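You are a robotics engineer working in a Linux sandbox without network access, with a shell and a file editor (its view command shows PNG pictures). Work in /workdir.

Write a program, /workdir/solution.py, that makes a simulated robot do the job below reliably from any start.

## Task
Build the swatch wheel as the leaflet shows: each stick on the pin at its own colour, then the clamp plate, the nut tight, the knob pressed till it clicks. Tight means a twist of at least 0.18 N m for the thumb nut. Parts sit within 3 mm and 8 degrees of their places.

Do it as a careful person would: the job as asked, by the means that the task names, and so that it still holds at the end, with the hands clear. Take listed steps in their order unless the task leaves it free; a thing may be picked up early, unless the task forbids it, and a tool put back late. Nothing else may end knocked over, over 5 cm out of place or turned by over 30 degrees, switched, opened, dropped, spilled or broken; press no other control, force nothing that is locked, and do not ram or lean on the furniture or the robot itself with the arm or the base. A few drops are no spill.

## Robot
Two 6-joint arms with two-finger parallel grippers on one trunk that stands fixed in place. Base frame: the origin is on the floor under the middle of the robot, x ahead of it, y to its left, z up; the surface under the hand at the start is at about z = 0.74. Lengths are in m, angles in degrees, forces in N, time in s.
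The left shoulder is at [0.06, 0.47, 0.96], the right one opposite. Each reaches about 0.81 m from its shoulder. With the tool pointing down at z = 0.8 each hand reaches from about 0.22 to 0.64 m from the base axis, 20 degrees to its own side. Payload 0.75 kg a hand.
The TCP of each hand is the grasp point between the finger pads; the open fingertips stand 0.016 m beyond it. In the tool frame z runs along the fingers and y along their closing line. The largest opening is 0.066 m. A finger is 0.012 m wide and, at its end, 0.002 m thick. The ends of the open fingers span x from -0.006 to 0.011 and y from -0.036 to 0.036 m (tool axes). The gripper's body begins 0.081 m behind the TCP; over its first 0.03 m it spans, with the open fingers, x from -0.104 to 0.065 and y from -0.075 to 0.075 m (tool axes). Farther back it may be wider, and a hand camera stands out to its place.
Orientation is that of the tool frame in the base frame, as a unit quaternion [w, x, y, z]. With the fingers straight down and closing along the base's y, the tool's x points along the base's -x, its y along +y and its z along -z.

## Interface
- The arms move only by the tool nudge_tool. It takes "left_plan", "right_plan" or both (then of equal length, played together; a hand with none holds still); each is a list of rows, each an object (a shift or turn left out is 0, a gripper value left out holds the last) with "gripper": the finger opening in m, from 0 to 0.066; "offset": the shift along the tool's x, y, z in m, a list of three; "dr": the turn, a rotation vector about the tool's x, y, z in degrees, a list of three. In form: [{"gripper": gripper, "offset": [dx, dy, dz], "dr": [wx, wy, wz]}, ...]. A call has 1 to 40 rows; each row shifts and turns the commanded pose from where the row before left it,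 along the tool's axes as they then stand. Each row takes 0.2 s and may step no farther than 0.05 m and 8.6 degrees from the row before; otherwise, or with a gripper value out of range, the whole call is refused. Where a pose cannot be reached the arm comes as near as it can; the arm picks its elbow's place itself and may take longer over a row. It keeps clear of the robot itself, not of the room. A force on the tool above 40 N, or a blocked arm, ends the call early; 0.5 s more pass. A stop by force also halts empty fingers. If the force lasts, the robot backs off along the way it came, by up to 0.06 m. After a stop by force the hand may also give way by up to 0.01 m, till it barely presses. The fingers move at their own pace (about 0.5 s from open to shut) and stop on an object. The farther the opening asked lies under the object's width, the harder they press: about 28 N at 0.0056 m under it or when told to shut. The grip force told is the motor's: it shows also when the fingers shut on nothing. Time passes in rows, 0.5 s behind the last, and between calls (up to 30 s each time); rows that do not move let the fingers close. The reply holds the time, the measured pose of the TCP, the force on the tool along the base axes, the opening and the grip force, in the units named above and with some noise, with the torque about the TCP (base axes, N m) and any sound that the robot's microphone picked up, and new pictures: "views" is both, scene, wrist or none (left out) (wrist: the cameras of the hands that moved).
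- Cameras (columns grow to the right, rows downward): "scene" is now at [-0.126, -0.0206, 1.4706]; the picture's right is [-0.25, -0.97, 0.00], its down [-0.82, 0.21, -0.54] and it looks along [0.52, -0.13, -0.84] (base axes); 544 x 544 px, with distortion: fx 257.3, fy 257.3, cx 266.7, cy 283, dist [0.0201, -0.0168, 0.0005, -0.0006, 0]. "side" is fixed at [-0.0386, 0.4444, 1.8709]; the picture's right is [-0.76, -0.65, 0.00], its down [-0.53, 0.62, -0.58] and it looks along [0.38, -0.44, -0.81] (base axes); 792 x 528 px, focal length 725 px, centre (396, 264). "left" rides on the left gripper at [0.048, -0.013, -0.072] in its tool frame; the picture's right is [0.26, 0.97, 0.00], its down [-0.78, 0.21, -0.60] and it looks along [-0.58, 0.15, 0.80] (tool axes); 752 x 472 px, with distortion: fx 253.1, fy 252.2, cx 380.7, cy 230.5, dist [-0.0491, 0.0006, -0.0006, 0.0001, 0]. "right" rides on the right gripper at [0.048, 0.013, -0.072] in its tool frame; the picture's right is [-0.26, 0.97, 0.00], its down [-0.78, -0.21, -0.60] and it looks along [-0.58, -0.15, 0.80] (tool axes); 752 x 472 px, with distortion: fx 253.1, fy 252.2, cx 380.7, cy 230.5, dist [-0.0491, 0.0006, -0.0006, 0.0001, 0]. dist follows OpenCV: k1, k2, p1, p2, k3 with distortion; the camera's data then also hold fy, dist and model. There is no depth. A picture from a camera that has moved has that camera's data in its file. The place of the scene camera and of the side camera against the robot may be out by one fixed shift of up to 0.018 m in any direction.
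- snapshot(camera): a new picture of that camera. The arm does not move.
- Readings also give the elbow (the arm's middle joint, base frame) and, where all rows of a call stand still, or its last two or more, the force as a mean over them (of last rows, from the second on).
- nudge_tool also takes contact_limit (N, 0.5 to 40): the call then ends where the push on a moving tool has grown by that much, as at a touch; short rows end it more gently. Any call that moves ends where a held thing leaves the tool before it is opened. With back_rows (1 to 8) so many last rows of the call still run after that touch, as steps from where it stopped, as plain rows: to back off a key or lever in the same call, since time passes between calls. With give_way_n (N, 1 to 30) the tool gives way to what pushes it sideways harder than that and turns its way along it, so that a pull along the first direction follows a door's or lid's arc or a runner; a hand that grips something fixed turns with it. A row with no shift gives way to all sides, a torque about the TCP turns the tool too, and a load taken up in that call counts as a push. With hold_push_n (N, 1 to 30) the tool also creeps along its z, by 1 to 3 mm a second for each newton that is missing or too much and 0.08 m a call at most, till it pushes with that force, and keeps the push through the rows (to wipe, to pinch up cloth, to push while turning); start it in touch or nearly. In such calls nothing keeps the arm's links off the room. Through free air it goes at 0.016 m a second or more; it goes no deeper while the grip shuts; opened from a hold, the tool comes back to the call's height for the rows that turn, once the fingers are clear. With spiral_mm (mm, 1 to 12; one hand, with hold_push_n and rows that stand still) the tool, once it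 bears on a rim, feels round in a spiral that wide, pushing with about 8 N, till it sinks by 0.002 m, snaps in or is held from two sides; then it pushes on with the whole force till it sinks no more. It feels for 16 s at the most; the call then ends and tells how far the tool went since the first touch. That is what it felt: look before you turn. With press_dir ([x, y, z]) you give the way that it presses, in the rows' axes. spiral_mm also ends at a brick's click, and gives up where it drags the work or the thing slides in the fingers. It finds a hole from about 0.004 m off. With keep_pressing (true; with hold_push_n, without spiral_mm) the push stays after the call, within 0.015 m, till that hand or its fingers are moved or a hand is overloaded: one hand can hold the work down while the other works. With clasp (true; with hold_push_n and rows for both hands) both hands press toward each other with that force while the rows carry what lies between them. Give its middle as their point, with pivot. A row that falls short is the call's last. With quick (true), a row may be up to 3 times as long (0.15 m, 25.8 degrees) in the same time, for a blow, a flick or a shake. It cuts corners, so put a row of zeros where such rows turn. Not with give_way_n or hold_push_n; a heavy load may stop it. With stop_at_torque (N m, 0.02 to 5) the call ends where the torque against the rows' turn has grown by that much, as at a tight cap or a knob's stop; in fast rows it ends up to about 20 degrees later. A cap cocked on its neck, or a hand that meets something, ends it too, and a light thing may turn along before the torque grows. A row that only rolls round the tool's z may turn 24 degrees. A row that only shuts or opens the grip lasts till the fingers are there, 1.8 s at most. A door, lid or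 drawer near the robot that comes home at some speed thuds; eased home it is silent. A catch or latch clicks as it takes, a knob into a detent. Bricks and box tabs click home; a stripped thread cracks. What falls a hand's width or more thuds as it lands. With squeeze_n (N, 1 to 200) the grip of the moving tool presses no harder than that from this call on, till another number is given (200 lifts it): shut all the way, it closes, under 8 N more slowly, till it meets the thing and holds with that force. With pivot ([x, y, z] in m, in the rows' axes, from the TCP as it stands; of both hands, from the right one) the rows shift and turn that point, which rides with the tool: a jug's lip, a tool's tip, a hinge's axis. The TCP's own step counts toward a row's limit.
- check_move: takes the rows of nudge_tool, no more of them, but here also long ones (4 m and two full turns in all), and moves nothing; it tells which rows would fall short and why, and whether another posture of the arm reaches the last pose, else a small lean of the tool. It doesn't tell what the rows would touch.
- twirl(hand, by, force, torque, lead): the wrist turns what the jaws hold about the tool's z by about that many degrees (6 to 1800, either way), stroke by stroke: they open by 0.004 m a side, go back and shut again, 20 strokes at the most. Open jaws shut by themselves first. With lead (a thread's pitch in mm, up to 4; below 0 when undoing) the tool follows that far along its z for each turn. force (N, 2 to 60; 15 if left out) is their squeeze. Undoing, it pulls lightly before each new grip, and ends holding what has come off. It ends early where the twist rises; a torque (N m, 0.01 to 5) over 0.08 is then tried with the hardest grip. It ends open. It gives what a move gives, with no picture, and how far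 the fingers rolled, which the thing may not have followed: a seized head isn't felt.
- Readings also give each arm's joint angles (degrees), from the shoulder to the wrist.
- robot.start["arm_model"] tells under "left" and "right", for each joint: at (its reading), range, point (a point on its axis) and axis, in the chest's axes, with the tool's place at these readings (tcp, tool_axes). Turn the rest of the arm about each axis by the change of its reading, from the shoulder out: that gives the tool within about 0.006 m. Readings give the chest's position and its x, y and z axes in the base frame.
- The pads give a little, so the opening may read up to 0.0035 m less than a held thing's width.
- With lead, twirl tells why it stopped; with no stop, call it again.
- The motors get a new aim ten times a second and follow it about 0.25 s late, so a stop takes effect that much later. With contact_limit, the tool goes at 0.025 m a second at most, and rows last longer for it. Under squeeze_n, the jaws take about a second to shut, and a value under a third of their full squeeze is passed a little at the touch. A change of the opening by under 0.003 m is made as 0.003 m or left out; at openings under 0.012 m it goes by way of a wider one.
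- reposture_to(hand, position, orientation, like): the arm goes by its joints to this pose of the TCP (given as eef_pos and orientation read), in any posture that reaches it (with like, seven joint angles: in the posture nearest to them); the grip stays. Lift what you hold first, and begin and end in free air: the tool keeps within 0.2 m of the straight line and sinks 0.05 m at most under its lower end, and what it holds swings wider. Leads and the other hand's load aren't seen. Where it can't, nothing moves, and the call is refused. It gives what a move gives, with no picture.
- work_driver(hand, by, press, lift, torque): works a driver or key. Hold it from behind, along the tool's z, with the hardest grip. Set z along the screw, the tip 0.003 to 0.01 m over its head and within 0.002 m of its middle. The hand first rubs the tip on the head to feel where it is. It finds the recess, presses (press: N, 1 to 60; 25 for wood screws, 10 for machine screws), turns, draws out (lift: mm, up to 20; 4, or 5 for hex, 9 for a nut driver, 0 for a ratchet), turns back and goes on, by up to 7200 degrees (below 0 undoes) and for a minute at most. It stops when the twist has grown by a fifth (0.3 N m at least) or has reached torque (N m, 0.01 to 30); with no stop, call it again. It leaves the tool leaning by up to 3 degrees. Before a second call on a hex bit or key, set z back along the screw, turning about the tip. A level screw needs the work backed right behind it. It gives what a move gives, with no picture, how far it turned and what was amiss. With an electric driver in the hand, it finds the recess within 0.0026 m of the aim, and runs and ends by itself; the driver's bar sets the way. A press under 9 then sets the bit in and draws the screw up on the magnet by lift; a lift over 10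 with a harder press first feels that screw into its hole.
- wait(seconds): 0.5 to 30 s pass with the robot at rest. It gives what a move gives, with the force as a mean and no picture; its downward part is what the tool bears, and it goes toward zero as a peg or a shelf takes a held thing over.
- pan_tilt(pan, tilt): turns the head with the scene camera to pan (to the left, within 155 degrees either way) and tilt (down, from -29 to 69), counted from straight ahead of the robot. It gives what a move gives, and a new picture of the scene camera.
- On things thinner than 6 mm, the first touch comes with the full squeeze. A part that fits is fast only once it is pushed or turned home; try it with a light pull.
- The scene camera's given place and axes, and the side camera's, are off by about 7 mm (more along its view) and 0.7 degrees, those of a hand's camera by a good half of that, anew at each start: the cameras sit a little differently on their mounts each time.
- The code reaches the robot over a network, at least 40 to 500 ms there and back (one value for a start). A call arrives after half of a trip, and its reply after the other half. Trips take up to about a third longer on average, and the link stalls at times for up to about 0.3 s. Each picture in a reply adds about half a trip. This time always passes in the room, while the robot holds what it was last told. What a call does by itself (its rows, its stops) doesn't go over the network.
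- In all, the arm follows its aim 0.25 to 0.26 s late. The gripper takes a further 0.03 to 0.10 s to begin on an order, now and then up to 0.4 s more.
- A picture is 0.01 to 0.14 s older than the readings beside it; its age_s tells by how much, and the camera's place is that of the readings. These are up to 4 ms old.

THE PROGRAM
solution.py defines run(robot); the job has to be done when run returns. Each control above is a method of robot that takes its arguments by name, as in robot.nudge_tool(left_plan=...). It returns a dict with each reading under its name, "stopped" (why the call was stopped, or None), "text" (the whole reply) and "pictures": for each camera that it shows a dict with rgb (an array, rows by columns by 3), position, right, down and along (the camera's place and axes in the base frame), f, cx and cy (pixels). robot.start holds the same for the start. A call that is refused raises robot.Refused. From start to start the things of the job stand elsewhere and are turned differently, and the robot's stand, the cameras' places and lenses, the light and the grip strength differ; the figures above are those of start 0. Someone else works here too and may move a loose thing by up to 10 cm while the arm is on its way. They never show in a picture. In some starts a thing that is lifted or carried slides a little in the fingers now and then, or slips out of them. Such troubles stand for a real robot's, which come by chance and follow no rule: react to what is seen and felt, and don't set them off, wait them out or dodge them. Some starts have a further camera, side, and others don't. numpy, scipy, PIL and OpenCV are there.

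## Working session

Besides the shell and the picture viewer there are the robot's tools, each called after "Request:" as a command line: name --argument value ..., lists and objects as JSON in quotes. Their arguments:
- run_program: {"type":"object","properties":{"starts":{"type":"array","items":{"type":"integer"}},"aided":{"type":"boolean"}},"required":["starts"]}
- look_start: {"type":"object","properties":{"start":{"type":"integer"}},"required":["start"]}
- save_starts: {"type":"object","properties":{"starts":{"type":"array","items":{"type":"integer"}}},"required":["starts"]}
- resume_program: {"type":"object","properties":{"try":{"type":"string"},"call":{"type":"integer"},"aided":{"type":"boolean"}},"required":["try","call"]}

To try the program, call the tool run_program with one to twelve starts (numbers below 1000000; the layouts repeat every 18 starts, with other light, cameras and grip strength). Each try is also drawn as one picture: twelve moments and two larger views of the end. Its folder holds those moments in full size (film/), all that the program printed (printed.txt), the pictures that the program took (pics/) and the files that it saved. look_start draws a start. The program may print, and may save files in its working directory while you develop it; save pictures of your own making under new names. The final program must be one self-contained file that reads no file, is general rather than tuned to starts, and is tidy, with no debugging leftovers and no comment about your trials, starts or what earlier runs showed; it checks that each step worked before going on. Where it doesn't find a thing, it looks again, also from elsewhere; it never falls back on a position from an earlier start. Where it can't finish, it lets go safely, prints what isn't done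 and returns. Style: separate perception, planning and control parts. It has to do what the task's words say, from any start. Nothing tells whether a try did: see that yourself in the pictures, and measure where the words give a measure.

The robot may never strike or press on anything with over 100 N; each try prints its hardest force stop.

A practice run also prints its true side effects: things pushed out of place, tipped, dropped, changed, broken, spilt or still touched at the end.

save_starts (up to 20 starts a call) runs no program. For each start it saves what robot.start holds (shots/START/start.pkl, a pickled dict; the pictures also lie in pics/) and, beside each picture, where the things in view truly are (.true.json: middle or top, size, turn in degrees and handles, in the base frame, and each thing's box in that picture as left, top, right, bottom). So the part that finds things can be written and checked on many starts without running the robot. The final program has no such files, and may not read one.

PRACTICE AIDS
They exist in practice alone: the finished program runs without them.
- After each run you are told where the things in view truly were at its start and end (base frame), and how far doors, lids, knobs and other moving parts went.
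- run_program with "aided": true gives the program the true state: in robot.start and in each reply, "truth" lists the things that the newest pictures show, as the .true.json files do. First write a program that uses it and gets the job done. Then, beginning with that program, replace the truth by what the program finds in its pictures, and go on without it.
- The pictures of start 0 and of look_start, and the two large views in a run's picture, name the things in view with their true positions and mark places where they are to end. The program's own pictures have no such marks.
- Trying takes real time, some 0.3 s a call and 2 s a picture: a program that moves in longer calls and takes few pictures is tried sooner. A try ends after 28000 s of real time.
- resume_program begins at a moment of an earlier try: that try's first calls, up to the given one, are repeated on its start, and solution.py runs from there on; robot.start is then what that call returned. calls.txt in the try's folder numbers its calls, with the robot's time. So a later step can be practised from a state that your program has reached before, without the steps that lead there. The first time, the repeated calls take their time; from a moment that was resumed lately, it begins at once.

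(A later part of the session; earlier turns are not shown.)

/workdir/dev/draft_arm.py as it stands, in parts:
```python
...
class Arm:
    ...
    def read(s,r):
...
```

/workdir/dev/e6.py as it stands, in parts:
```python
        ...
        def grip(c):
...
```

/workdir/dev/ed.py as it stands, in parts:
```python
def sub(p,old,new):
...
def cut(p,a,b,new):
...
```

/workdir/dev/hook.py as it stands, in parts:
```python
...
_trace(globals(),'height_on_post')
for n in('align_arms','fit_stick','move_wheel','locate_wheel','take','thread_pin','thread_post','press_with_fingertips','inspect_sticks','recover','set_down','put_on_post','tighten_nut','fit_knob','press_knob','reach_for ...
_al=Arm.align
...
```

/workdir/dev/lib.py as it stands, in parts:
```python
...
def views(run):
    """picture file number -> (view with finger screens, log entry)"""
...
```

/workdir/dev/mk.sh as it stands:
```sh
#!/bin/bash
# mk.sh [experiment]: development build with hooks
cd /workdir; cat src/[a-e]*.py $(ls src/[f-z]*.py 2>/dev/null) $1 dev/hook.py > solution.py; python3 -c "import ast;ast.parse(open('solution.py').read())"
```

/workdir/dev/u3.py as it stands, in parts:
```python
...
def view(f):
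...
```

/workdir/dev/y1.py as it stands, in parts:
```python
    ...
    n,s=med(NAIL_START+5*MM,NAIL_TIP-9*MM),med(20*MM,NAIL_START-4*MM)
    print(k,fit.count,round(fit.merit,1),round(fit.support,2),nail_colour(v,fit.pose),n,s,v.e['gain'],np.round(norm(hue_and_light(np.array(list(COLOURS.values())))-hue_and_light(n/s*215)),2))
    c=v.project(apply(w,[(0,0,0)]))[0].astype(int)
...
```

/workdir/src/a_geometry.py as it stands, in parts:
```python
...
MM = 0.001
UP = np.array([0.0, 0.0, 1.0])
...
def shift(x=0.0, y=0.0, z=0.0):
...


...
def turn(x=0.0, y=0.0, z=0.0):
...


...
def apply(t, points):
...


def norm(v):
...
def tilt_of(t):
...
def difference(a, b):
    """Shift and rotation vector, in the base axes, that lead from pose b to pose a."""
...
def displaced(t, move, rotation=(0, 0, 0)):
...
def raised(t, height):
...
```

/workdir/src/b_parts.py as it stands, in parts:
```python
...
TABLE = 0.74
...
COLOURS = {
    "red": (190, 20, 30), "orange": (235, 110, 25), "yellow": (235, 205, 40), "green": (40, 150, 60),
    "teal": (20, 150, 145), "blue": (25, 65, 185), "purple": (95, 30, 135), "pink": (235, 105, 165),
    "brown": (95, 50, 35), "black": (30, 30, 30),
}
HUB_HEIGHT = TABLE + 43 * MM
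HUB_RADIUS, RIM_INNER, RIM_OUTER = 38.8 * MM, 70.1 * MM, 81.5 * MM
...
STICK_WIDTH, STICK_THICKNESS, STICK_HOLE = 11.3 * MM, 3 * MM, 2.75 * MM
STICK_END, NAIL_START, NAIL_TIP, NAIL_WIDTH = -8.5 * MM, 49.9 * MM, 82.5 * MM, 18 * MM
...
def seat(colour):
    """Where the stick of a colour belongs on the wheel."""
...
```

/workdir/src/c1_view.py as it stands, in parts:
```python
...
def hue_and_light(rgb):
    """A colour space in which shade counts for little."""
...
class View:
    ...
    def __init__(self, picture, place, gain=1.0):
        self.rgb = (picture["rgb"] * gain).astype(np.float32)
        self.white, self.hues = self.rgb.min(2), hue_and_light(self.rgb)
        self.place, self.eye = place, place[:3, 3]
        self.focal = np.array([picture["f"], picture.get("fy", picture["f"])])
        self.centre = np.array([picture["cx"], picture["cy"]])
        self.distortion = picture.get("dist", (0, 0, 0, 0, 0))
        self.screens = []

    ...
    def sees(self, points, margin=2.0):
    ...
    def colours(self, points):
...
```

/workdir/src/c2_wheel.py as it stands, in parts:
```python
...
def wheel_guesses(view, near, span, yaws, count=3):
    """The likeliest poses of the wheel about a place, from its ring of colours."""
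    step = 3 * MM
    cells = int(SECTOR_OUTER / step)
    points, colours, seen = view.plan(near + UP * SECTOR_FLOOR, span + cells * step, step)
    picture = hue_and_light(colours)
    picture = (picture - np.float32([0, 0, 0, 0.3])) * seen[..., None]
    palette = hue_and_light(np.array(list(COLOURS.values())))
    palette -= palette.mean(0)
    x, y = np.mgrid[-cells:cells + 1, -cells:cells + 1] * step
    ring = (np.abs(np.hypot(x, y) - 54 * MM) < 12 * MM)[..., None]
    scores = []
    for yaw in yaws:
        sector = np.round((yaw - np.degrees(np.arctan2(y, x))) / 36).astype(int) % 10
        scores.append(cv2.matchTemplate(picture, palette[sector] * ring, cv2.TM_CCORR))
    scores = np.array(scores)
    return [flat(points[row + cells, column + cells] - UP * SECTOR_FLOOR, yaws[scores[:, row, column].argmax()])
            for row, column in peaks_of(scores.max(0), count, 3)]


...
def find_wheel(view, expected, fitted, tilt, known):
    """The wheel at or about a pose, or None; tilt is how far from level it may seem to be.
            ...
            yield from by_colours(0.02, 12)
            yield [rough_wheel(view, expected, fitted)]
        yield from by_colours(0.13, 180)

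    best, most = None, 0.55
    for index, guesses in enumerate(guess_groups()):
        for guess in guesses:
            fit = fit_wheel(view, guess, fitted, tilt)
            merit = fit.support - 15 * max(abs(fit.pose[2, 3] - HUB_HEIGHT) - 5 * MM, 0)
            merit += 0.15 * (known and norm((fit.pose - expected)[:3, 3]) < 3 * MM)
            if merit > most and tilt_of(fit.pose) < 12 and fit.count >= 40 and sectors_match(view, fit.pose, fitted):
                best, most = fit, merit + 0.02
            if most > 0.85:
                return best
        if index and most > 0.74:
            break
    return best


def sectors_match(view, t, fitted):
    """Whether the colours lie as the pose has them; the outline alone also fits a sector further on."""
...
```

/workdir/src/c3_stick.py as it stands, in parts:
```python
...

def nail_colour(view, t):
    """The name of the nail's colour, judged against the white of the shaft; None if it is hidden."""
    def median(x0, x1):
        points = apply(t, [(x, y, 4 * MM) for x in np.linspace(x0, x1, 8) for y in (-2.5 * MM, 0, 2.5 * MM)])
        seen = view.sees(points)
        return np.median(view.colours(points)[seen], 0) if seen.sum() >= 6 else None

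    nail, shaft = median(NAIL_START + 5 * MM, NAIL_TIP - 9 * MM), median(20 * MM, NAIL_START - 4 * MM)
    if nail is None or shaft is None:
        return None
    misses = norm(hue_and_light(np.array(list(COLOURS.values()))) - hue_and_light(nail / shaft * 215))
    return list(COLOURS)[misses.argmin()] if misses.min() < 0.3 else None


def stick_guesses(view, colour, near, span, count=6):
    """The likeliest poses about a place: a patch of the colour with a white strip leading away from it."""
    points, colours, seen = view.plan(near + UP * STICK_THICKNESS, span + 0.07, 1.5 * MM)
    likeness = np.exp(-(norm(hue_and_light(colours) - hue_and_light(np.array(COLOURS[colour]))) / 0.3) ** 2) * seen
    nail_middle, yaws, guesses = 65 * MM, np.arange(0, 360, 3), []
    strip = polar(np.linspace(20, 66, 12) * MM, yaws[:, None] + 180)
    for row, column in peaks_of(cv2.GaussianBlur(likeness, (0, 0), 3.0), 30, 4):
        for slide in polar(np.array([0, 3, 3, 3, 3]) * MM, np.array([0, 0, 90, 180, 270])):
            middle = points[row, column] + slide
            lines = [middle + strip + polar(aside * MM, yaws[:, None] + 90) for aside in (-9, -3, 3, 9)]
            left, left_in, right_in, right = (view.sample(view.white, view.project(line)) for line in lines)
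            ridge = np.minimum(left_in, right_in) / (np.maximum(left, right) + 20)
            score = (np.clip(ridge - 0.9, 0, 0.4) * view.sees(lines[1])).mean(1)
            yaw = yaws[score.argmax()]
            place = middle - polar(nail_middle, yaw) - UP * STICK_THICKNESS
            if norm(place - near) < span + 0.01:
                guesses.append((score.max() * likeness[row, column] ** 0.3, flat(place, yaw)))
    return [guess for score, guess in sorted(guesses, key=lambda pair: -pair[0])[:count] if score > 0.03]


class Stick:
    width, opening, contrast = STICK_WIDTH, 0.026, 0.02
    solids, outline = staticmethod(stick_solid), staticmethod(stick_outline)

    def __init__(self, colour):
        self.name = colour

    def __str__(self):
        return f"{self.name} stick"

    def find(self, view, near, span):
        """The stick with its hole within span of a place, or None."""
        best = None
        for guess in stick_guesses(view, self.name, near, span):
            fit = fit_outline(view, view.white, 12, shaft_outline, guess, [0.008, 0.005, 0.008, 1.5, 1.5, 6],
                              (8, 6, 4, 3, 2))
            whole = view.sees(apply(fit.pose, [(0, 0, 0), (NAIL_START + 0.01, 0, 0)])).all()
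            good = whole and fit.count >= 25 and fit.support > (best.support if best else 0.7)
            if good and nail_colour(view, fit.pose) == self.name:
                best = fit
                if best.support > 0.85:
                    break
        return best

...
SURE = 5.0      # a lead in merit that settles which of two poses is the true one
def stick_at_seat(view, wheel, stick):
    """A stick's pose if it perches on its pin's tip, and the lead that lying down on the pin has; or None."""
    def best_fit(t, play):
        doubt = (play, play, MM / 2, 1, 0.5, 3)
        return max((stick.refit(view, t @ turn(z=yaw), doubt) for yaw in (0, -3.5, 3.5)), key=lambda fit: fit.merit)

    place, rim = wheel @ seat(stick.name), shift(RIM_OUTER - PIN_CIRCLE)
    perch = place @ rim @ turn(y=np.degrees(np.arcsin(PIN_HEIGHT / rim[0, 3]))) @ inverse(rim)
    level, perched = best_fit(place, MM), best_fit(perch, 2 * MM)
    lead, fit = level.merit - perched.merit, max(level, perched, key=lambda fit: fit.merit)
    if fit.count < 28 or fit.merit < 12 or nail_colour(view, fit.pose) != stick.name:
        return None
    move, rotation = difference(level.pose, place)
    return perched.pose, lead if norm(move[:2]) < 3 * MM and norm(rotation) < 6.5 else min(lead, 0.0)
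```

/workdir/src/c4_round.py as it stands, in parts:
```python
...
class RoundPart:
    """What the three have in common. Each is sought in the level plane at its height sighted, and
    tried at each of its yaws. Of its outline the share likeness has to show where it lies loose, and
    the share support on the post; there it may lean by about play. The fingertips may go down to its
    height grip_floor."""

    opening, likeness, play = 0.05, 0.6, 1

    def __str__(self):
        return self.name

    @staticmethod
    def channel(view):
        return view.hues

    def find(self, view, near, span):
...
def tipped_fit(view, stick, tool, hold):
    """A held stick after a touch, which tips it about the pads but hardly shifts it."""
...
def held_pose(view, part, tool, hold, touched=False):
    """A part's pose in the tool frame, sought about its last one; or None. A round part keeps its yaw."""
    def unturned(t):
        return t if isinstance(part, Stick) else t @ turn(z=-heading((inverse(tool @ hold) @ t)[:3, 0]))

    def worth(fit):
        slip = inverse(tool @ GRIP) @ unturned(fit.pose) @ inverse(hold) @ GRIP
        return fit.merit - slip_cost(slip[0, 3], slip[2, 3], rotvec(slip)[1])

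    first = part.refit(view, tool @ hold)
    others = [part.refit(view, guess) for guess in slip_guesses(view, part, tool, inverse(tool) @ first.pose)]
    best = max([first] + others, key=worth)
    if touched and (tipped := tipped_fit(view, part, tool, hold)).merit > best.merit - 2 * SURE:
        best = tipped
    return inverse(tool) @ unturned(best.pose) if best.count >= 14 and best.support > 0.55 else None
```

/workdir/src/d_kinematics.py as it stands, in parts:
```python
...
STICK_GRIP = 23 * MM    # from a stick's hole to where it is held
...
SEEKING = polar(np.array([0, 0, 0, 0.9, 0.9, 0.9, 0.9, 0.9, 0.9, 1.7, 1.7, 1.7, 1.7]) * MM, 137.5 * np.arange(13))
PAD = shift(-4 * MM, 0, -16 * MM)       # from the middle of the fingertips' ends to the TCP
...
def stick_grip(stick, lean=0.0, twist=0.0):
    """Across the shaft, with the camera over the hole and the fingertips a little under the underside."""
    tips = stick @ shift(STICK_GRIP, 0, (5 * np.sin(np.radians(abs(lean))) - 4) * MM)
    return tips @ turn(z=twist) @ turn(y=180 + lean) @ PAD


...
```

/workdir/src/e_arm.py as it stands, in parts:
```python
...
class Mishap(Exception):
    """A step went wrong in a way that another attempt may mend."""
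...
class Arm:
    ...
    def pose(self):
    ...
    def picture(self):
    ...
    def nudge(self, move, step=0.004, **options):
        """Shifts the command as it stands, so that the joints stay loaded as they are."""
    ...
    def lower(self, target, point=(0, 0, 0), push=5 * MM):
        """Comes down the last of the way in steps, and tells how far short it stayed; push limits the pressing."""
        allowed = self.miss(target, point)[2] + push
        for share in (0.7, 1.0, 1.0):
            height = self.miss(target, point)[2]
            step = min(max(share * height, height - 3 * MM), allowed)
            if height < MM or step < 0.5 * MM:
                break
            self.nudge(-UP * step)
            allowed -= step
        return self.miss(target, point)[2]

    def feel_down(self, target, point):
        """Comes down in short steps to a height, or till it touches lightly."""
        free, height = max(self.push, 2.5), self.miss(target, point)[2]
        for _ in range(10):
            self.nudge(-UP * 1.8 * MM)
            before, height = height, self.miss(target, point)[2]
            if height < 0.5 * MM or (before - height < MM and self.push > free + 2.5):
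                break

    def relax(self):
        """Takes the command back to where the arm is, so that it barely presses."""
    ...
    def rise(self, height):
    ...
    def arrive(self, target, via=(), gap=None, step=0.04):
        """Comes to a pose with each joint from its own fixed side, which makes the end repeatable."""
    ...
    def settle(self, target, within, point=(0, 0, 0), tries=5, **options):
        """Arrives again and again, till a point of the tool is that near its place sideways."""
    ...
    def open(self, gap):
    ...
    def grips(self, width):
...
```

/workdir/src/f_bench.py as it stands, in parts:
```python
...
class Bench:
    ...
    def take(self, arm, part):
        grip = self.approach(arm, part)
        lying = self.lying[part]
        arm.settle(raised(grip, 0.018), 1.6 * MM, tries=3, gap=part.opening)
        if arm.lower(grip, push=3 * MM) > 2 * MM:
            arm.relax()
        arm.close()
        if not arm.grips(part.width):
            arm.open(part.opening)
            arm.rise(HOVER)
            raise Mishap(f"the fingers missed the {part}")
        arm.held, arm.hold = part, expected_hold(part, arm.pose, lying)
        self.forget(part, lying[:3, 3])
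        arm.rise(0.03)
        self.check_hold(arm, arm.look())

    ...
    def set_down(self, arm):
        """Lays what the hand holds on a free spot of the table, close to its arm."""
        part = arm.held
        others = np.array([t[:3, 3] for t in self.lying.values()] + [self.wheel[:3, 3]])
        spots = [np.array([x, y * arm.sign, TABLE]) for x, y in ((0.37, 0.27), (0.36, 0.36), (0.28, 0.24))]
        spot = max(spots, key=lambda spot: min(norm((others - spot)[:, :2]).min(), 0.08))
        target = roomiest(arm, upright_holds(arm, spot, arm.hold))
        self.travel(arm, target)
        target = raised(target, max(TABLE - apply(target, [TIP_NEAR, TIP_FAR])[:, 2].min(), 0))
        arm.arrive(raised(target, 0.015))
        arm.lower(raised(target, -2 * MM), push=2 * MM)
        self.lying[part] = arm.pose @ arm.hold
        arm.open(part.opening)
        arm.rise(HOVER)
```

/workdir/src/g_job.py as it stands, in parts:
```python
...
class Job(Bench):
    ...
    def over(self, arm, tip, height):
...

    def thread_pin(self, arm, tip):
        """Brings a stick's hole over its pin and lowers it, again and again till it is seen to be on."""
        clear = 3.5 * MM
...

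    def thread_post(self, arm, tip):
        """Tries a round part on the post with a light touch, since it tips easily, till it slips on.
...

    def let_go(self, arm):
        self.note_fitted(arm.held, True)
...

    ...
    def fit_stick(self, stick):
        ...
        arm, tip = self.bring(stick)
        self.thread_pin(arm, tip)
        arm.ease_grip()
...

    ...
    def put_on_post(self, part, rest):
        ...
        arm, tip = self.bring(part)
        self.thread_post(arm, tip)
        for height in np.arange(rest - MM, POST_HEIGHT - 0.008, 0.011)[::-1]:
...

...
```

View /workdir/v/y1.png

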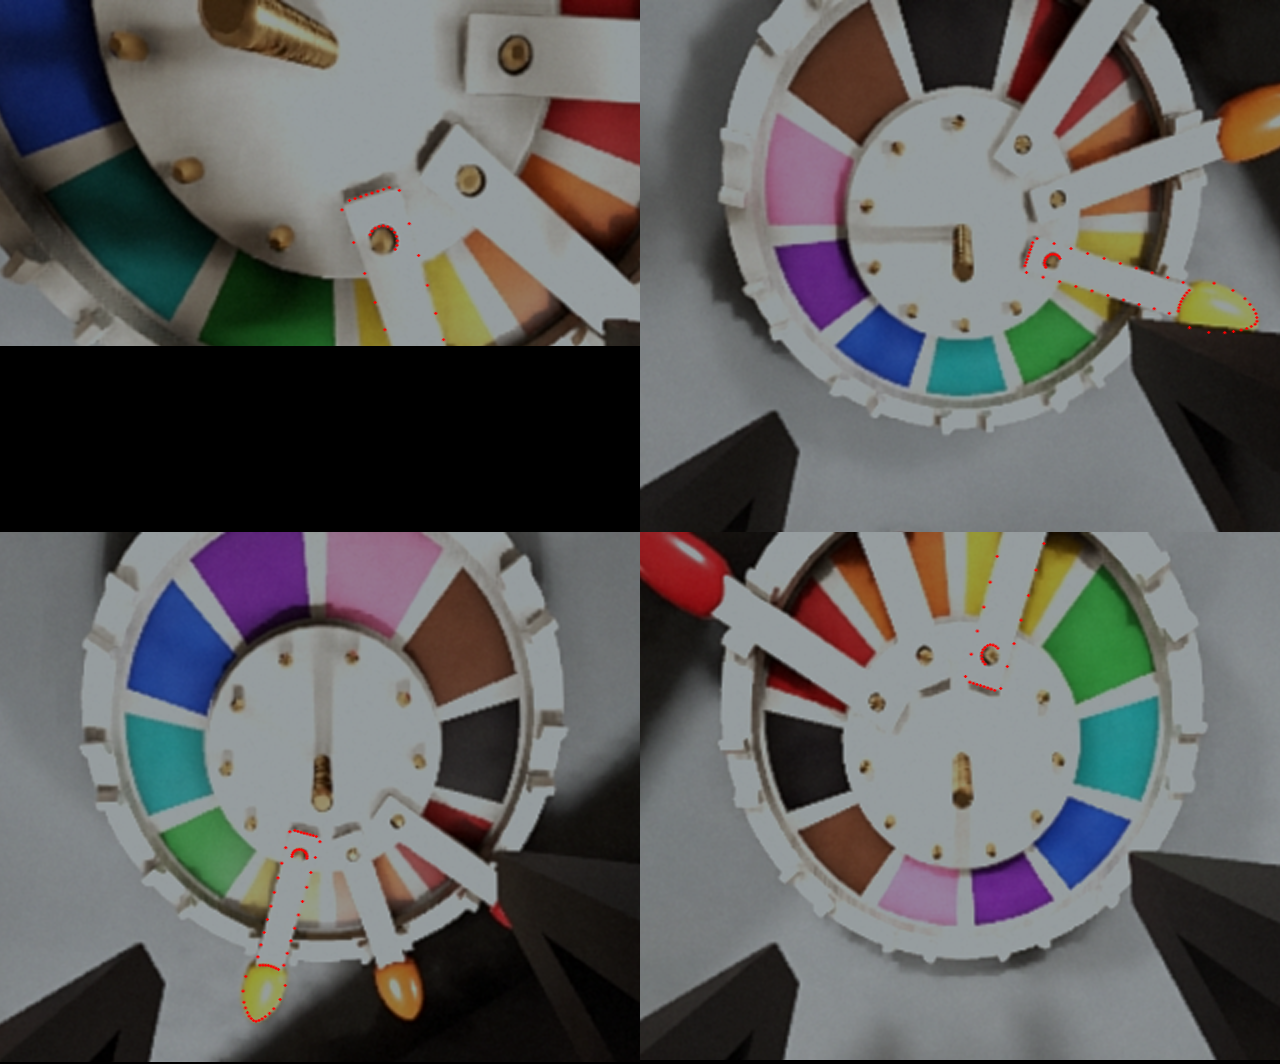

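```bash
cd /workdir; cat dev/ed.py; cat > /tmp/e1.py <<'P'
exec(open('/workdir/dev/ed.py').read())
sub('src/b_parts.py','''HUB_HEIGHT = TABLE''','''PALETTE, WHITE = np.array(list(COLOURS.values())), 215
HUB_HEIGHT = TABLE''')
sub('src/c1_view.py','''        self.rgb = (picture["rgb"] * gain).astype(np.float32)
''','''        self.rgb, self.brightest = (picture["rgb"] * gain).astype(np.float32), 255 * gain
''')
sub('src/c2_wheel.py','''    palette = hue_and_light(np.array(list(COLOURS.values())))
''','''    palette = hue_and_light(PALETTE)
''')
sub('src/c2_wheel.py','''hue_and_light(np.array(list(COLOURS.values())))''','''hue_and_light(PALETTE)''')
sub('src/c2_wheel.py','''            merit = fit.support - 15 * max(abs(fit.pose[2, 3] - HUB_HEIGHT) - 5 * MM, 0)
            merit += 0.15 * (known and norm((fit.pose - expected)[:3, 3]) < 3 * MM)
            if merit > most and tilt_of(fit.pose) < 12 and fit.count >= 40 and sectors_match(view, fit.pose, fitted):
                best, most = fit, merit + 0.02
''','''            move, rotation = difference(fit.pose, expected)
            stayed = known and norm(move) < 8 * MM and abs(rotation[2]) < 4
            merit = fit.support - 15 * max(abs(fit.pose[2, 3] - HUB_HEIGHT) - 5 * MM, 0)
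            merit += 0.15 * (stayed and norm(move) < 3 * MM)
            sound = merit > most and tilt_of(fit.pose) < 12 and fit.count >= 40
            if sound and (stayed or sectors_match(view, fit.pose, fitted)):
                best, most = fit, merit + 0.02
''')
cut('src/c3_stick.py','def nail_colour(view, t):','def stick_guesses','''def nail_is(view, t, colour, slack=0.0):
    """Whether no other colour suits the nail better, by more than slack, judged against the white of the shaft.

    The nail may show glare, and where the shaft is too bright for the camera, the light is stronger than it seems.
    """
    def median(x0, x1):
        points = apply(t, [(x, y, 4 * MM) for x in np.linspace(x0, x1, 8) for y in (-2.5 * MM, 0, 2.5 * MM)])
        seen = view.sees(points)
        return np.median(view.colours(points)[seen], 0) + 1 if seen.sum() >= 6 else None

    nail, shaft = median(NAIL_START + 5 * MM, NAIL_TIP - 9 * MM), median(20 * MM, NAIL_START - 4 * MM)
    if nail is None or shaft is None:
        return False
    lights = [shaft / WHITE] + [1.0] * bool((shaft > 0.97 * view.brightest).any())
    misses = np.inf
    for light, glare in product(lights, (0, 30, 60)):
        looks = hue_and_light(np.minimum(light * (PALETTE + glare), view.brightest) / shaft * WHITE)
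        misses = np.minimum(misses, norm(looks - hue_and_light(nail / shaft * WHITE)) + glare / 1000)
    return misses[list(COLOURS).index(colour)] <= min(0.3, misses.min() + slack)


''')
sub('src/c3_stick.py','nail_colour(view, fit.pose) == self.name','nail_is(view, fit.pose, self.name)')
sub('src/c3_stick.py','nail_colour(view, fit.pose) != stick.name','not nail_is(view, fit.pose, stick.name, 0.1)')
sub('src/d_kinematics.py','''    tips = stick @ shift(STICK_GRIP, 0, (5 * np.sin(np.radians(abs(lean))) - 4) * MM)
    return tips @ turn(z=twist) @ turn(y=180 + lean) @ PAD
''','''    return stick @ shift(STICK_GRIP, 0, -2.5 * MM) @ turn(z=twist) @ turn(y=180 + lean) @ PAD
''')
sub('src/e_arm.py','''            if height < MM or step < 0.5 * MM:''','''            if height < MM or step < 0.5 * MM or self.push > 14:''')
sub('src/e_arm.py','''        for _ in range(10):
            self.nudge(-UP * 1.8 * MM)''','''        for _ in range(int(height / (1.8 * MM)) + 5):
            self.nudge(-UP * 1.8 * MM)''')
sub('src/f_bench.py','''        if not arm.grips(part.width):
            arm.open(part.opening)
''','''        above_pads = isinstance(part, Stick) and arm.gap < part.width - 2.1 * MM
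        if above_pads or not arm.grips(part.width):
            arm.open(part.opening)
''')
sub('src/f_bench.py','''        arm.lower(raised(target, -2 * MM), push=2 * MM)
''','''        arm.feel_down(raised(target, -8 * MM))
        arm.relax()
''')
sub('src/e_arm.py','def feel_down(self, target, point):','def feel_down(self, target, point=(0, 0, 0)):')
cut('src/g_job.py','    def thread_pin(self, arm, tip):','    def let_go','''    def thread(self, arm, tip):
        """Tries a part's hole on its peg, place after place, till it slips on; lightly, since a part tips easily.

        The height at which it seems to touch shows how far the camera misjudges its distance.
        A part that does not go on is laid down, to be taken with a fresh grip.
        """
        part, touch = arm.held, 0.0
        arm.arrive(self.over(arm, tip, 6 * MM), via=[self.over(arm, tip, 0.03)])
        self.offset(arm, tip)
        for aside in SEEKING:
            ray = (arm.pose @ arm.hold - arm.pose @ arm.mount)[:3, 3]
            hole, goal = arm.hold[:3, 3], displaced(self.over(arm, tip, 0), aside + ray * touch / ray[2])
            arm.settle(raised(goal, 4 * MM), 0.6 * MM, hole)
            arm.feel_down(raised(goal, -part.entry - 2.7 * MM), hole)
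            offset = self.offset(arm, tip, touched=True)
            if offset[2] < min(-part.entry, touch - 3 * MM) and norm(offset[:2]) < 2.5 * MM:
                return
            touch = (touch + 2 * np.clip(offset[2], -2.5 * MM, 3 * MM)) / 3
            arm.rise(9 * MM - min(offset[2], 0))
        self.set_down(arm)
        raise Mishap(f"the {part} does not go on")

''')
sub('src/g_job.py','self.thread_pin(arm, tip)','self.thread(arm, tip)')
s=open('src/g_job.py').read().replace('self.thread_post(arm, tip)','self.thread(arm, tip)'); open('src/g_job.py','w').write(s)
sub('src/c3_stick.py','''class Stick:
    width, opening, contrast = STICK_WIDTH, 0.026, 0.02
''','''class Stick:
    """The fingers open to opening about a part, and it is on its peg once it has passed the tip by entry."""

    width, opening, contrast, entry = STICK_WIDTH, 0.026, 0.02, 4 * MM
''')
sub('src/c4_round.py','''    opening, likeness, play = 0.05, 0.6, 1
''','''    opening, entry, likeness, play = 0.05, 3.3 * MM, 0.6, 1
''')
sub('src/c4_round.py','''    if touched and (tipped := tipped_fit(view, part, tool, hold)).merit > best.merit - 2 * SURE:
        best = tipped
''','''    if touched and isinstance(part, Stick):
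        tipped = tipped_fit(view, part, tool, hold)
        best = tipped if tipped.merit > best.merit - 2 * SURE else best
''')
sub('dev/hook.py',"'thread_pin','thread_post',","'thread',")
P
python3 /tmp/e1.py; diff -r src src_029 | grep -c '^[<>]'; sed -i 's/nail_colour(v,fit.pose)/[c for c in COLOURS if nail_is(v,fit.pose,c)]/' dev/y1.py; OMP_NUM_THREADS=1 python3 dev/y1.py | cut -c1-60; grep -n "def stick_guesses" -B4 src/c3_stick.py;  grep -n "def let_go" -B4 src/g_job.py
```

```text
def sub(p,old,new):
    p='/workdir/'+p; s=open(p).read(); assert old in s,(p,old[:50]); open(p,'w').write(s.replace(old,new))
def cut(p,a,b,new):
    p='/workdir/'+p; s=open(p).read(); i=s.index(a); j=s.index(b,i) if b else len(s); open(p,'w').write(s[:i]+new+s[j:])
108
174 57 29.8 0.89 ['yellow'] [150.4665 157.2014  73.3509] [15
177 49 25.8 0.86 ['orange'] [150.6142 157.415   79.7268] [15
179 61 31.3 0.95 ['yellow'] [150.4238 157.3311  92.2755] [15
181 26 11.9 0.79 [] [25.4412 15.7559  8.649 ] [150.0017 156.
44-        misses = np.minimum(misses, norm(looks - hue_and_light(nail / shaft * WHITE)) + glare / 1000)
45-    return misses[list(COLOURS).index(colour)] <= min(0.3, misses.min() + slack)
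46-
47-
48:def stick_guesses(view, colour, near, span, count=6):
72-            arm.rise(9 * MM - min(offset[2], 0))
73-        self.set_down(arm)
74-        raise Mishap(f"the {part} does not go on")
75-
76:    def let_go(self, arm):
```

```bash
cd /workdir; cat > dev/y6.py <<'P'
exec(open('/workdir/dev/lib.py').read())
for run,names in(('030_start97',['red','orange','yellow']),('031_start96',['red','orange','yellow']),('032_start96',['red','orange','yellow'])):
  V=views('runs/'+run)
  for k in list(V.src)[:4]:
    v=V[k]; f=find_wheel(v,v.e['wheel'],names,1,True)
    if f is None: print(run,k,'no wheel'); continue
    for c in names:
        t=f.pose@seat(c)
        p=apply(t,[(x,y,4*MM) for x in np.linspace(NAIL_START+5*MM,NAIL_TIP-9*MM,8) for y in np.linspace(-5,5,5)*MM]); s=v.sees(p)
        q=apply(t,[(x,y,4*MM) for x in np.linspace(20*MM,NAIL_START-4*MM,8) for y in(-2.5*MM,0,2.5*MM)])
        if s.sum()>10: print(run,k,c,np.percentile(v.colours(p)[s],[25,50],0).round().ravel(),np.median(v.colours(q),0).round(),v.brightest.round())
P
OMP_NUM_THREADS=1 python3 dev/y6.py
```

```text
030_start97 174 red [137.  20.  23. 141.  22.  26.] [150. 157. 159.] [151. 158. 160.]
030_start97 174 yellow [150. 156.  55. 151. 157.  67.] [150. 157. 160.] [151. 158. 160.]
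030_start97 177 orange [149.  96.  32. 150. 103.  39.] [151. 157. 160.] [151. 158. 160.]
030_start97 177 yellow [150. 157.  64. 150. 157.  77.] [150. 157. 160.] [151. 158. 160.]
030_start97 179 orange [149. 103.  41. 150. 109.  51.] [151. 157. 160.] [151. 158. 160.]
030_start97 179 yellow [150. 156.  63. 151. 157.  84.] [151. 157. 160.] [151. 158. 160.]
030_start97 181 red [146.  22.  26. 150.  26.  30.] [150. 157. 160.] [151. 158. 160.]
031_start96 185 red [134.  14.  18. 145.  19.  23.] [192. 193. 194.] [201. 205. 207.]
031_start96 185 orange [167.  86.  25. 170.  90.  29.] [176. 175. 173.] [201. 205. 207.]
031_start96 188 red [135.  13.  16. 148.  17.  21.] [197. 199. 199.] [201. 205. 207.]
031_start96 188 orange [170.  84.  25. 173.  88.  28.] [180. 179. 176.] [201. 205. 207.]
031_start96 190 red [130.  11.  14. 141.  15.  18.] [193. 194. 194.] [201. 205. 207.]
031_start96 190 orange [164.  82.  24. 168.  86.  27.] [175. 174. 170.] [201. 205. 207.]
031_start96 192 red [132.  12.  15. 143.  16.  19.] [194. 196. 196.] [201. 205. 207.]
031_start96 192 orange [167.  83.  24. 170.  87.  27.] [176. 176. 172.] [201. 205. 207.]
032_start96 303 red [126.  12.  14. 139.  20.  22.] [188. 189. 188.] [201. 205. 207.]
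032_start96 303 orange [167.  82.  25. 170.  86.  28.] [175. 174. 170.] [201. 205. 207.]
032_start96 305 red [140.  13.  15. 153.  22.  25.] [200. 202. 201.] [201. 205. 207.]
032_start96 305 orange [177.  89.  27. 180.  92.  30.] [186. 185. 181.] [201. 205. 207.]
032_start96 307 red [131.  11.  14. 141.  19.  23.] [188. 188. 188.] [201. 205. 207.]
032_start96 307 orange [167.  84.  24. 170.  86.  27.] [175. 174. 170.] [201. 205. 207.]
032_start96 307 yellow [164. 147.  34. 169. 153.  36.] [171. 170. 165.] [201. 205. 207.]
```

```bash
cd /workdir; cat > /tmp/e2.py <<'P'
exec(open('/workdir/dev/ed.py').read())
cut('src/c3_stick.py','    def median(x0, x1):','    return misses[list','''    def patch(x0, x1, percent):
        points = apply(t, [(x, y, 4 * MM) for x in np.linspace(x0, x1, 8) for y in (-3.5 * MM, 0, 3.5 * MM)])
        seen = view.sees(points)
        return np.percentile(view.colours(points)[seen], percent, 0) + 1 if seen.sum() >= 6 else None

    nail, shaft = patch(NAIL_START + 5 * MM, NAIL_TIP - 9 * MM, 30), patch(20 * MM, NAIL_START - 4 * MM, 50)
    if nail is None or shaft is None:
        return False
    whites = [shaft] + [np.maximum(shaft, LIT_WHITE)] * bool((shaft > 0.97 * view.brightest).any())
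    misses = np.inf
    for white, glare in product(whites, (0, 20, 40)):
        looks = hue_and_light(np.minimum(white * (PALETTE + glare), WHITE * view.brightest) / shaft)
        misses = np.minimum(misses, norm(looks - hue_and_light(WHITE * nail / shaft)) + glare / 1000)
''')
sub('src/b_parts.py','''PALETTE, WHITE = np.array(list(COLOURS.values())), 215
''','''PALETTE = np.array(list(COLOURS.values()))
WHITE, LIT_WHITE = 215, 185     # a shaft's white beside these colours, and in the full light of a balanced picture
''')
P
python3 /tmp/e2.py; OMP_NUM_THREADS=1 python3 dev/y1.py | cut -c1-60; dev/mk.sh; cp -r src src_033
```

```text
174 57 29.8 0.89 ['yellow'] [150.4665 157.2014  73.3509] [15
177 49 25.8 0.86 ['yellow'] [150.6142 157.415   79.7268] [15
179 61 31.3 0.95 ['yellow'] [150.4238 157.3311  92.2755] [15
181 26 11.9 0.79 [] [25.4412 15.7559  8.649 ] [150.0017 156.
```

Request:
run_program --starts '[90,96,97,120,121,122,123,124,125,127,128,129]' --aided true

```text
start 90: the program ran to its end; ended at 1008 s after 641 calls; force stops 0; side effects: none; picture: runs/034_start90/film.png
truly, at the start (base frame, m): swatch wheel base middle [0.546, -0.109, 0.784], turned 180.0 degrees; swatch stick middle [0.495, -0.36, 0.759], turned -180.0 degrees; swatch stick middle [0.509, 0.19, 0.759], turned -180.0 degrees; swatch stick middle [0.495, -0.29, 0.759], turned -180.0 degrees; swatch stick middle [0.509, 0.12, 0.759], turned -180.0 degrees; swatch stick middle [0.495, -0.43, 0.759], turned -180.0 degrees; swatch stick middle [0.508, 0.225, 0.759], turned -180.0 degrees; swatch stick middle [0.495, -0.325, 0.759], turned -180.0 degrees; swatch stick middle [0.509, 0.085, 0.759], turned -180.0 degrees; swatch stick middle [0.495, -0.395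, 0.759], turned -180.0 degrees; swatch stick middle [0.509, 0.155, 0.759], turned -180.0 degrees; clamp plate middle [0.628, 0.13, 0.756], turned -112.0 degrees; thumb nut middle [0.62, -0.334, 0.752], turned 38.0 degrees; gem knob middle [0.616, -0.514, 0.752], turned -162.0 degrees; left swatch board middle [0.558, 0.156, 0.748], turned -90.0 degrees; right swatch board middle [0.545, -0.36, 0.748], turned -90.0 degrees
truly, at the end (base frame, m): swatch wheel base middle [0.303, -0.008, 0.784], turned 174.0 degrees; swatch stick middle [0.296, -0.077, 0.786], turned -97.0 degrees; swatch stick middle [0.256, -0.06, 0.786], turned -132.0 degrees; swatch stick middle [0.236, -0.023, 0.786], turned -167.0 degrees; swatch stick middle [0.24, 0.02, 0.786], turned 156.0 degrees; swatch stick middle [0.268, 0.052, 0.786], turned 120.0 degrees; swatch stick middle [0.31, 0.061, 0.786], turned 84.0 degrees; swatch stick middle [0.349, 0.043, 0.786], turned 48.0 degrees; swatch stick middle [0.37, 0.006, 0.786], turned 12.0 degrees; swatch stick middle [0.366, -0.036, 0.786], turned -24.0 degrees; swatch stick middle [0.338, -0.068, 0.786], turned -59.0 degrees; clamp plate middle [0.303, -0.008, 0.797], turned -144.0 degrees; thumb nut middle [0.303, -0.008, 0.812], turned 44.0 degrees; gem knob middle [0.303, -0.008, 0.833], turned -95.0 degrees; right swatch board middle [0.545, -0.36, 0.748], turned -90.0 degrees; left swatch board middle [0.558, 0.155, 0.748], turned -90.0 degrees
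.7] g 0.0 25 tw 0.05
  [634 998] r 2 [306.2   2.8 863.8] e [ 0.1 -0.2  0.7  0.2 -1.   0. ] q [62 39 68  2 71  1] F [3.8, 7.0, 14.6] g 0.0 25 tw 0.05
  [635 1000] r 2 [306.5   3.3 863.7] e [ 0.1  0.3  0.6  0.3 -0.8 -0. ] q [62 39 69  1 70  1] F [2.5, 5.0, 18.0] g 0.0 26 tw 0.06
  [636 1001] r 2 [305.6   3.5 863.1] e [ 0.   0.6  0.6  0.2 -1.  -0. ] q [62 39 69  2 69  1] F [2.3, 4.4, 20.1] g 0.0 26 tw 0.04 heard: snap
  [637 1002] r 2 [305.5   2.5 863.2] e [ 0.  -1.4 -0.4  0.1 -0.2 -0. ] q [62 39 69  1 70  1] F [-1.3, -1.5, -1.2] g 0.0 26 tw -0.03
  [638 1004] r 4 [305.3   2.6 885.3] e [ 0.1 -2.9 -0.8 -0.1  0.4  0.1] q [62 38 67  2 73  1] F [1.2, 3.8, -5.1] g 0.0 26 tw 0.00
  [639 1005] r 1 [304.8   2.3 885.4] e [ 0.1 -2.8 -0.9 -0.2  0.3 -0. ] q [62 38 67  2 73  1] F [2.8, 4.1, -5.3] g 65.9 0 tw -0.02
# recover
  [640 1006] r 1 [304.8   2.3 885.4] e [ 0.1 -2.8 -0.9 -0.2  0.3 -0. ] q [62 38 67  2 73  1] F [1.6, 2.5, -4.5] g 65.9 0 tw 0.03
  [641 1008] r repost [ 352.2 -458.9  900.4] e None q [  1  -6 130   2  54   0] F [8.9, 0.2, -1.9] g 65.9 0 tw 0.02
The swatch wheel is built.
cpu 65

start 96: the program ran to its end; ended at 945 s after 586 calls; force stops 0; side effects: none; picture: runs/034_start96/film.png
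truly, at the start (base frame, m): swatch wheel base middle [0.572, -0.036, 0.784], turned 63.0 degrees; swatch stick middle [0.495, -0.31, 0.759], turned 180.0 degrees; swatch stick middle [0.49, 0.24, 0.759], turned -160.0 degrees; swatch stick middle [0.495, -0.24, 0.759], turned 180.0 degrees; swatch stick middle [0.514, 0.174, 0.759], turned -160.0 degrees; swatch stick middle [0.495, -0.38, 0.759], turned 180.0 degrees; swatch stick middle [0.478, 0.273, 0.759], turned -160.0 degrees; swatch stick middle [0.495, -0.275, 0.759], turned 180.0 degrees; swatch stick middle [0.526, 0.142, 0.759], turned -160.0 degrees; swatch stick middle [0.495, -0.345, 0.759], turned 180.0 degrees; swatch stick middle [0.502, 0.207, 0.759], turned -160.0 degrees; clamp plate middle [0.6, 0.243, 0.756], turned -70.0 degrees; thumb nut middle [0.6, -0.27, 0.752], turned -90.0 degrees; gem knob middle [0.525, -0.449, 0.752], turned -110.0 degrees; right swatch board middle [0.545, -0.31, 0.748], turned -90.0 degrees; left swatch board middle [0.548, 0.224, 0.748], turned -70.0 degrees
truly, at the end (base frame, m): swatch wheel base middle [0.296, -0.003, 0.784], turned 39.0 degrees; swatch stick middle [0.252, 0.052, 0.786], turned 129.0 degrees; swatch stick middle [0.292, 0.066, 0.786], turned 93.0 degrees; swatch stick middle [0.334, 0.055, 0.786], turned 57.0 degrees; swatch stick middle [0.36, 0.022, 0.786], turned 21.0 degrees; swatch stick middle [0.362, -0.021, 0.786], turned -16.0 degrees; swatch stick middle [0.339, -0.057, 0.786], turned -51.0 degrees; swatch stick middle [0.299, -0.072, 0.786], turned -88.0 degrees; swatch stick middle [0.257, -0.06, 0.786], turned -123.0 degrees; swatch stick middle [0.231, -0.027, 0.786], turned -159.0 degrees; swatch stick middle [0.228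, 0.015, 0.786], turned 164.0 degrees; clamp plate middle [0.295, -0.003, 0.797], turned -120.0 degrees; thumb nut middle [0.296, -0.003, 0.812], turned -92.0 degrees; gem knob middle [0.296, -0.003, 0.833], turned -54.0 degrees; right swatch board middle [0.545, -0.31, 0.748], turned -90.0 degrees; left swatch board middle [0.548, 0.224, 0.748], turned -70.0 degrees
1.9, 2.6] g 0.0 23 tw 0.06
  [579 935] r 2 [304.1  -4.2 864.1] e [ 0.1 -0.1  0.4  0.3 -0.7  0.2] q [61 42 64  3 77 -5] F [3.2, 2.5, 9.2] g 0.0 23 tw 0.03
  [580 937] r 2 [304.4  -3.5 864. ] e [ 0.1  0.2  0.5  0.2 -0.8  0.2] q [61 41 65  3 77 -6] F [4.4, 5.5, 15.8] g 0.0 23 tw -0.02
  [581 938] r 2 [304.2  -3.8 863.2] e [ 0.1  0.5  0.7  0.2 -1.1  0.2] q [61 41 65  3 76 -6] F [3.8, 4.0, 18.1] g 0.0 23 tw 0.02 heard: snap
  [582 939] r 2 [303.9  -4.1 863.1] e [ 0.  -1.4 -0.5 -0.   0.1 -0. ] q [61 41 65  3 76 -6] F [-1.5, -2.3, -1.4] g 0.0 22 tw -0.02
  [583 941] r 4 [304.1  -4.6 887.9] e [ 0.  -2.7 -0.6  0.1 -0.1  0.3] q [61 40 63  3 80 -5] F [1.1, 0.5, -6.2] g 0.0 23 tw 0.00
  [584 942] r 1 [304.4  -4.1 890.6] e [ 0.  -2.5 -0.4  0.1 -0.2  0.2] q [61 40 63  3 80 -5] F [4.9, 8.1, -2.4] g 65.8 0 tw -0.02
# recover
  [585 943] r 1 [304.4  -4.1 890.6] e [ 0.  -2.5 -0.4  0.1 -0.2  0.2] q [61 40 63  3 80 -5] F [4.5, 9.7, -2.3] g 65.8 0 tw 0.00
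  [586 945] r repost [ 352.2 -459.1  901. ] e None q [ -1  -2 125   4  60  -6] F [8.9, 0.7, -0.5] g 65.8 0 tw -0.00
The swatch wheel is built.
cpu 49

start 97: the program ran to its end; ended at 1044 s after 673 calls; force stops 1, the hardest at 48 N; side effects: none; picture: runs/034_start97/film.png
truly, at the start (base frame, m): swatch wheel base middle [0.57, -0.005, 0.784], turned 98.0 degrees; swatch stick middle [0.492, -0.319, 0.759], turned 179.0 degrees; swatch stick middle [0.508, 0.241, 0.759], turned -176.0 degrees; swatch stick middle [0.493, -0.249, 0.759], turned 179.0 degrees; swatch stick middle [0.513, 0.172, 0.759], turned -176.0 degrees; swatch stick middle [0.491, -0.389, 0.759], turned 179.0 degrees; swatch stick middle [0.505, 0.276, 0.759], turned -176.0 degrees; swatch stick middle [0.493, -0.284, 0.759], turned 179.0 degrees; swatch stick middle [0.516, 0.137, 0.759], turned -176.0 degrees; swatch stick middle [0.492, -0.354, 0.759], turned 179.0 degrees; swatch stick middle [0.51, 0.206, 0.759], turned -176.0 degrees; clamp plate middle [0.614, 0.214, 0.756], turned -86.0 degrees; thumb nut middle [0.621, -0.268, 0.752], turned 138.0 degrees; gem knob middle [0.587, -0.477, 0.752], turned 93.0 degrees; right swatch board middle [0.542, -0.32, 0.748], turned -91.0 degrees; left swatch board middle [0.56, 0.21, 0.748], turned -86.0 degrees
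truly, at the end (base frame, m): swatch wheel base middle [0.339, -0.002, 0.784], turned 74.0 degrees; swatch stick middle [0.273, 0.017, 0.786], turned 164.0 degrees; swatch stick middle [0.296, 0.052, 0.786], turned 129.0 degrees; swatch stick middle [0.336, 0.068, 0.786], turned 92.0 degrees; swatch stick middle [0.378, 0.055, 0.786], turned 56.0 degrees; swatch stick middle [0.405, 0.022, 0.786], turned 20.0 degrees; swatch stick middle [0.406, -0.021, 0.786], turned -15.0 degrees; swatch stick middle [0.382, -0.056, 0.786], turned -52.0 degrees; swatch stick middle [0.341, -0.071, 0.786], turned -88.0 degrees; swatch stick middle [0.3, -0.059, 0.786], turned -124.0 degrees; swatch stick middle [0.274, -0.026, 0.786], turned -160.0 degrees; clamp plate middle [0.34, -0.001, 0.797], turned -139.0 degrees; thumb nut middle [0.339, -0.002, 0.812], turned 119.0 degrees; gem knob middle [0.339, -0.002, 0.833], turned 152.0 degrees; right swatch board middle [0.542, -0.32, 0.748], turned -91.0 degrees; left swatch board middle [0.56, 0.21, 0.748], turned -86.0 degrees
-8.4, -1.1] g 0.0 0 tw -0.01 heard: snap stops so far: 1, the hardest at 48 N stopped in row 2 (right hand): the force on the tool passed its limit at 48 N (the readings are from after the stop); the commanded pose is now the measured one
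  [669 1037] r 2 [338.9   0.4 862.6] e [-0.  -1.4 -0.4 -0.1  0.  -0. ] q [59 44 60  0 74  0] F [1.8, 3.7, -2.4] g 0.0 0 tw -0.01 stops so far: 1, the hardest at 48 N
  [670 1039] r 4 [339.3   0.3 897.9] e [-0.  -1.2 -1.3  0.   0.5  0. ] q [59 41 59  0 77  0] F [0.8, 1.2, -5.1] g 0.0 0 tw -0.00 stops so far: 1, the hardest at 48 N
  [671 1040] r 1 [339.1   0.4 898. ] e [-0.  -1.2 -1.3  0.   0.5 -0.2] q [59 41 59  0 77  0] F [0.7, 1.2, 1.7] g 66.0 0 tw 0.01 stops so far: 1, the hardest at 48 N
# recover
  [672 1041] r 1 [339.1   0.4 898. ] e [-0.  -1.2 -1.3  0.   0.5 -0.2] q [59 41 59  0 77  0] F [-0.4, 1.2, 0.5] g 66.0 0 tw 0.01 stops so far: 1, the hardest at 48 N
  [673 1044] r repost [ 351.7 -460.3  900.2] e None q [  3  -3 126  -1  57   3] F [9.8, 2.0, -0.7] g 66.0 0 tw 0.04 stops so far: 1, the hardest at 48 N
The swatch wheel is built.
cpu 51

start 120: the program ran to its end; ended at 878 s after 623 calls; force stops 0; side effects: none; picture: runs/034_start120/film.png
truly, at the start (base frame, m): swatch wheel base middle [0.57, -0.039, 0.784], turned 162.0 degrees; swatch stick middle [0.506, -0.27, 0.759], turned -179.0 degrees; swatch stick middle [0.495, 0.293, 0.759], turned -177.0 degrees; swatch stick middle [0.504, -0.2, 0.759], turned -179.0 degrees; swatch stick middle [0.499, 0.223, 0.759], turned -177.0 degrees; swatch stick middle [0.507, -0.34, 0.759], turned -179.0 degrees; swatch stick middle [0.493, 0.328, 0.759], turned -177.0 degrees; swatch stick middle [0.505, -0.235, 0.759], turned -179.0 degrees; swatch stick middle [0.501, 0.188, 0.759], turned -177.0 degrees; swatch stick middle [0.506, -0.305, 0.759], turned -179.0 degrees; swatch stick middle [0.497, 0.258, 0.759], turned -177.0 degrees; clamp plate middle [0.613, 0.29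, 0.756], turned 98.0 degrees; thumb nut middle [0.614, -0.207, 0.752], turned 21.0 degrees; gem knob middle [0.578, -0.276, 0.758], turned 7.0 degrees; left swatch board middle [0.546, 0.261, 0.748], turned -87.0 degrees; right swatch board middle [0.555, -0.269, 0.748], turned -89.0 degrees
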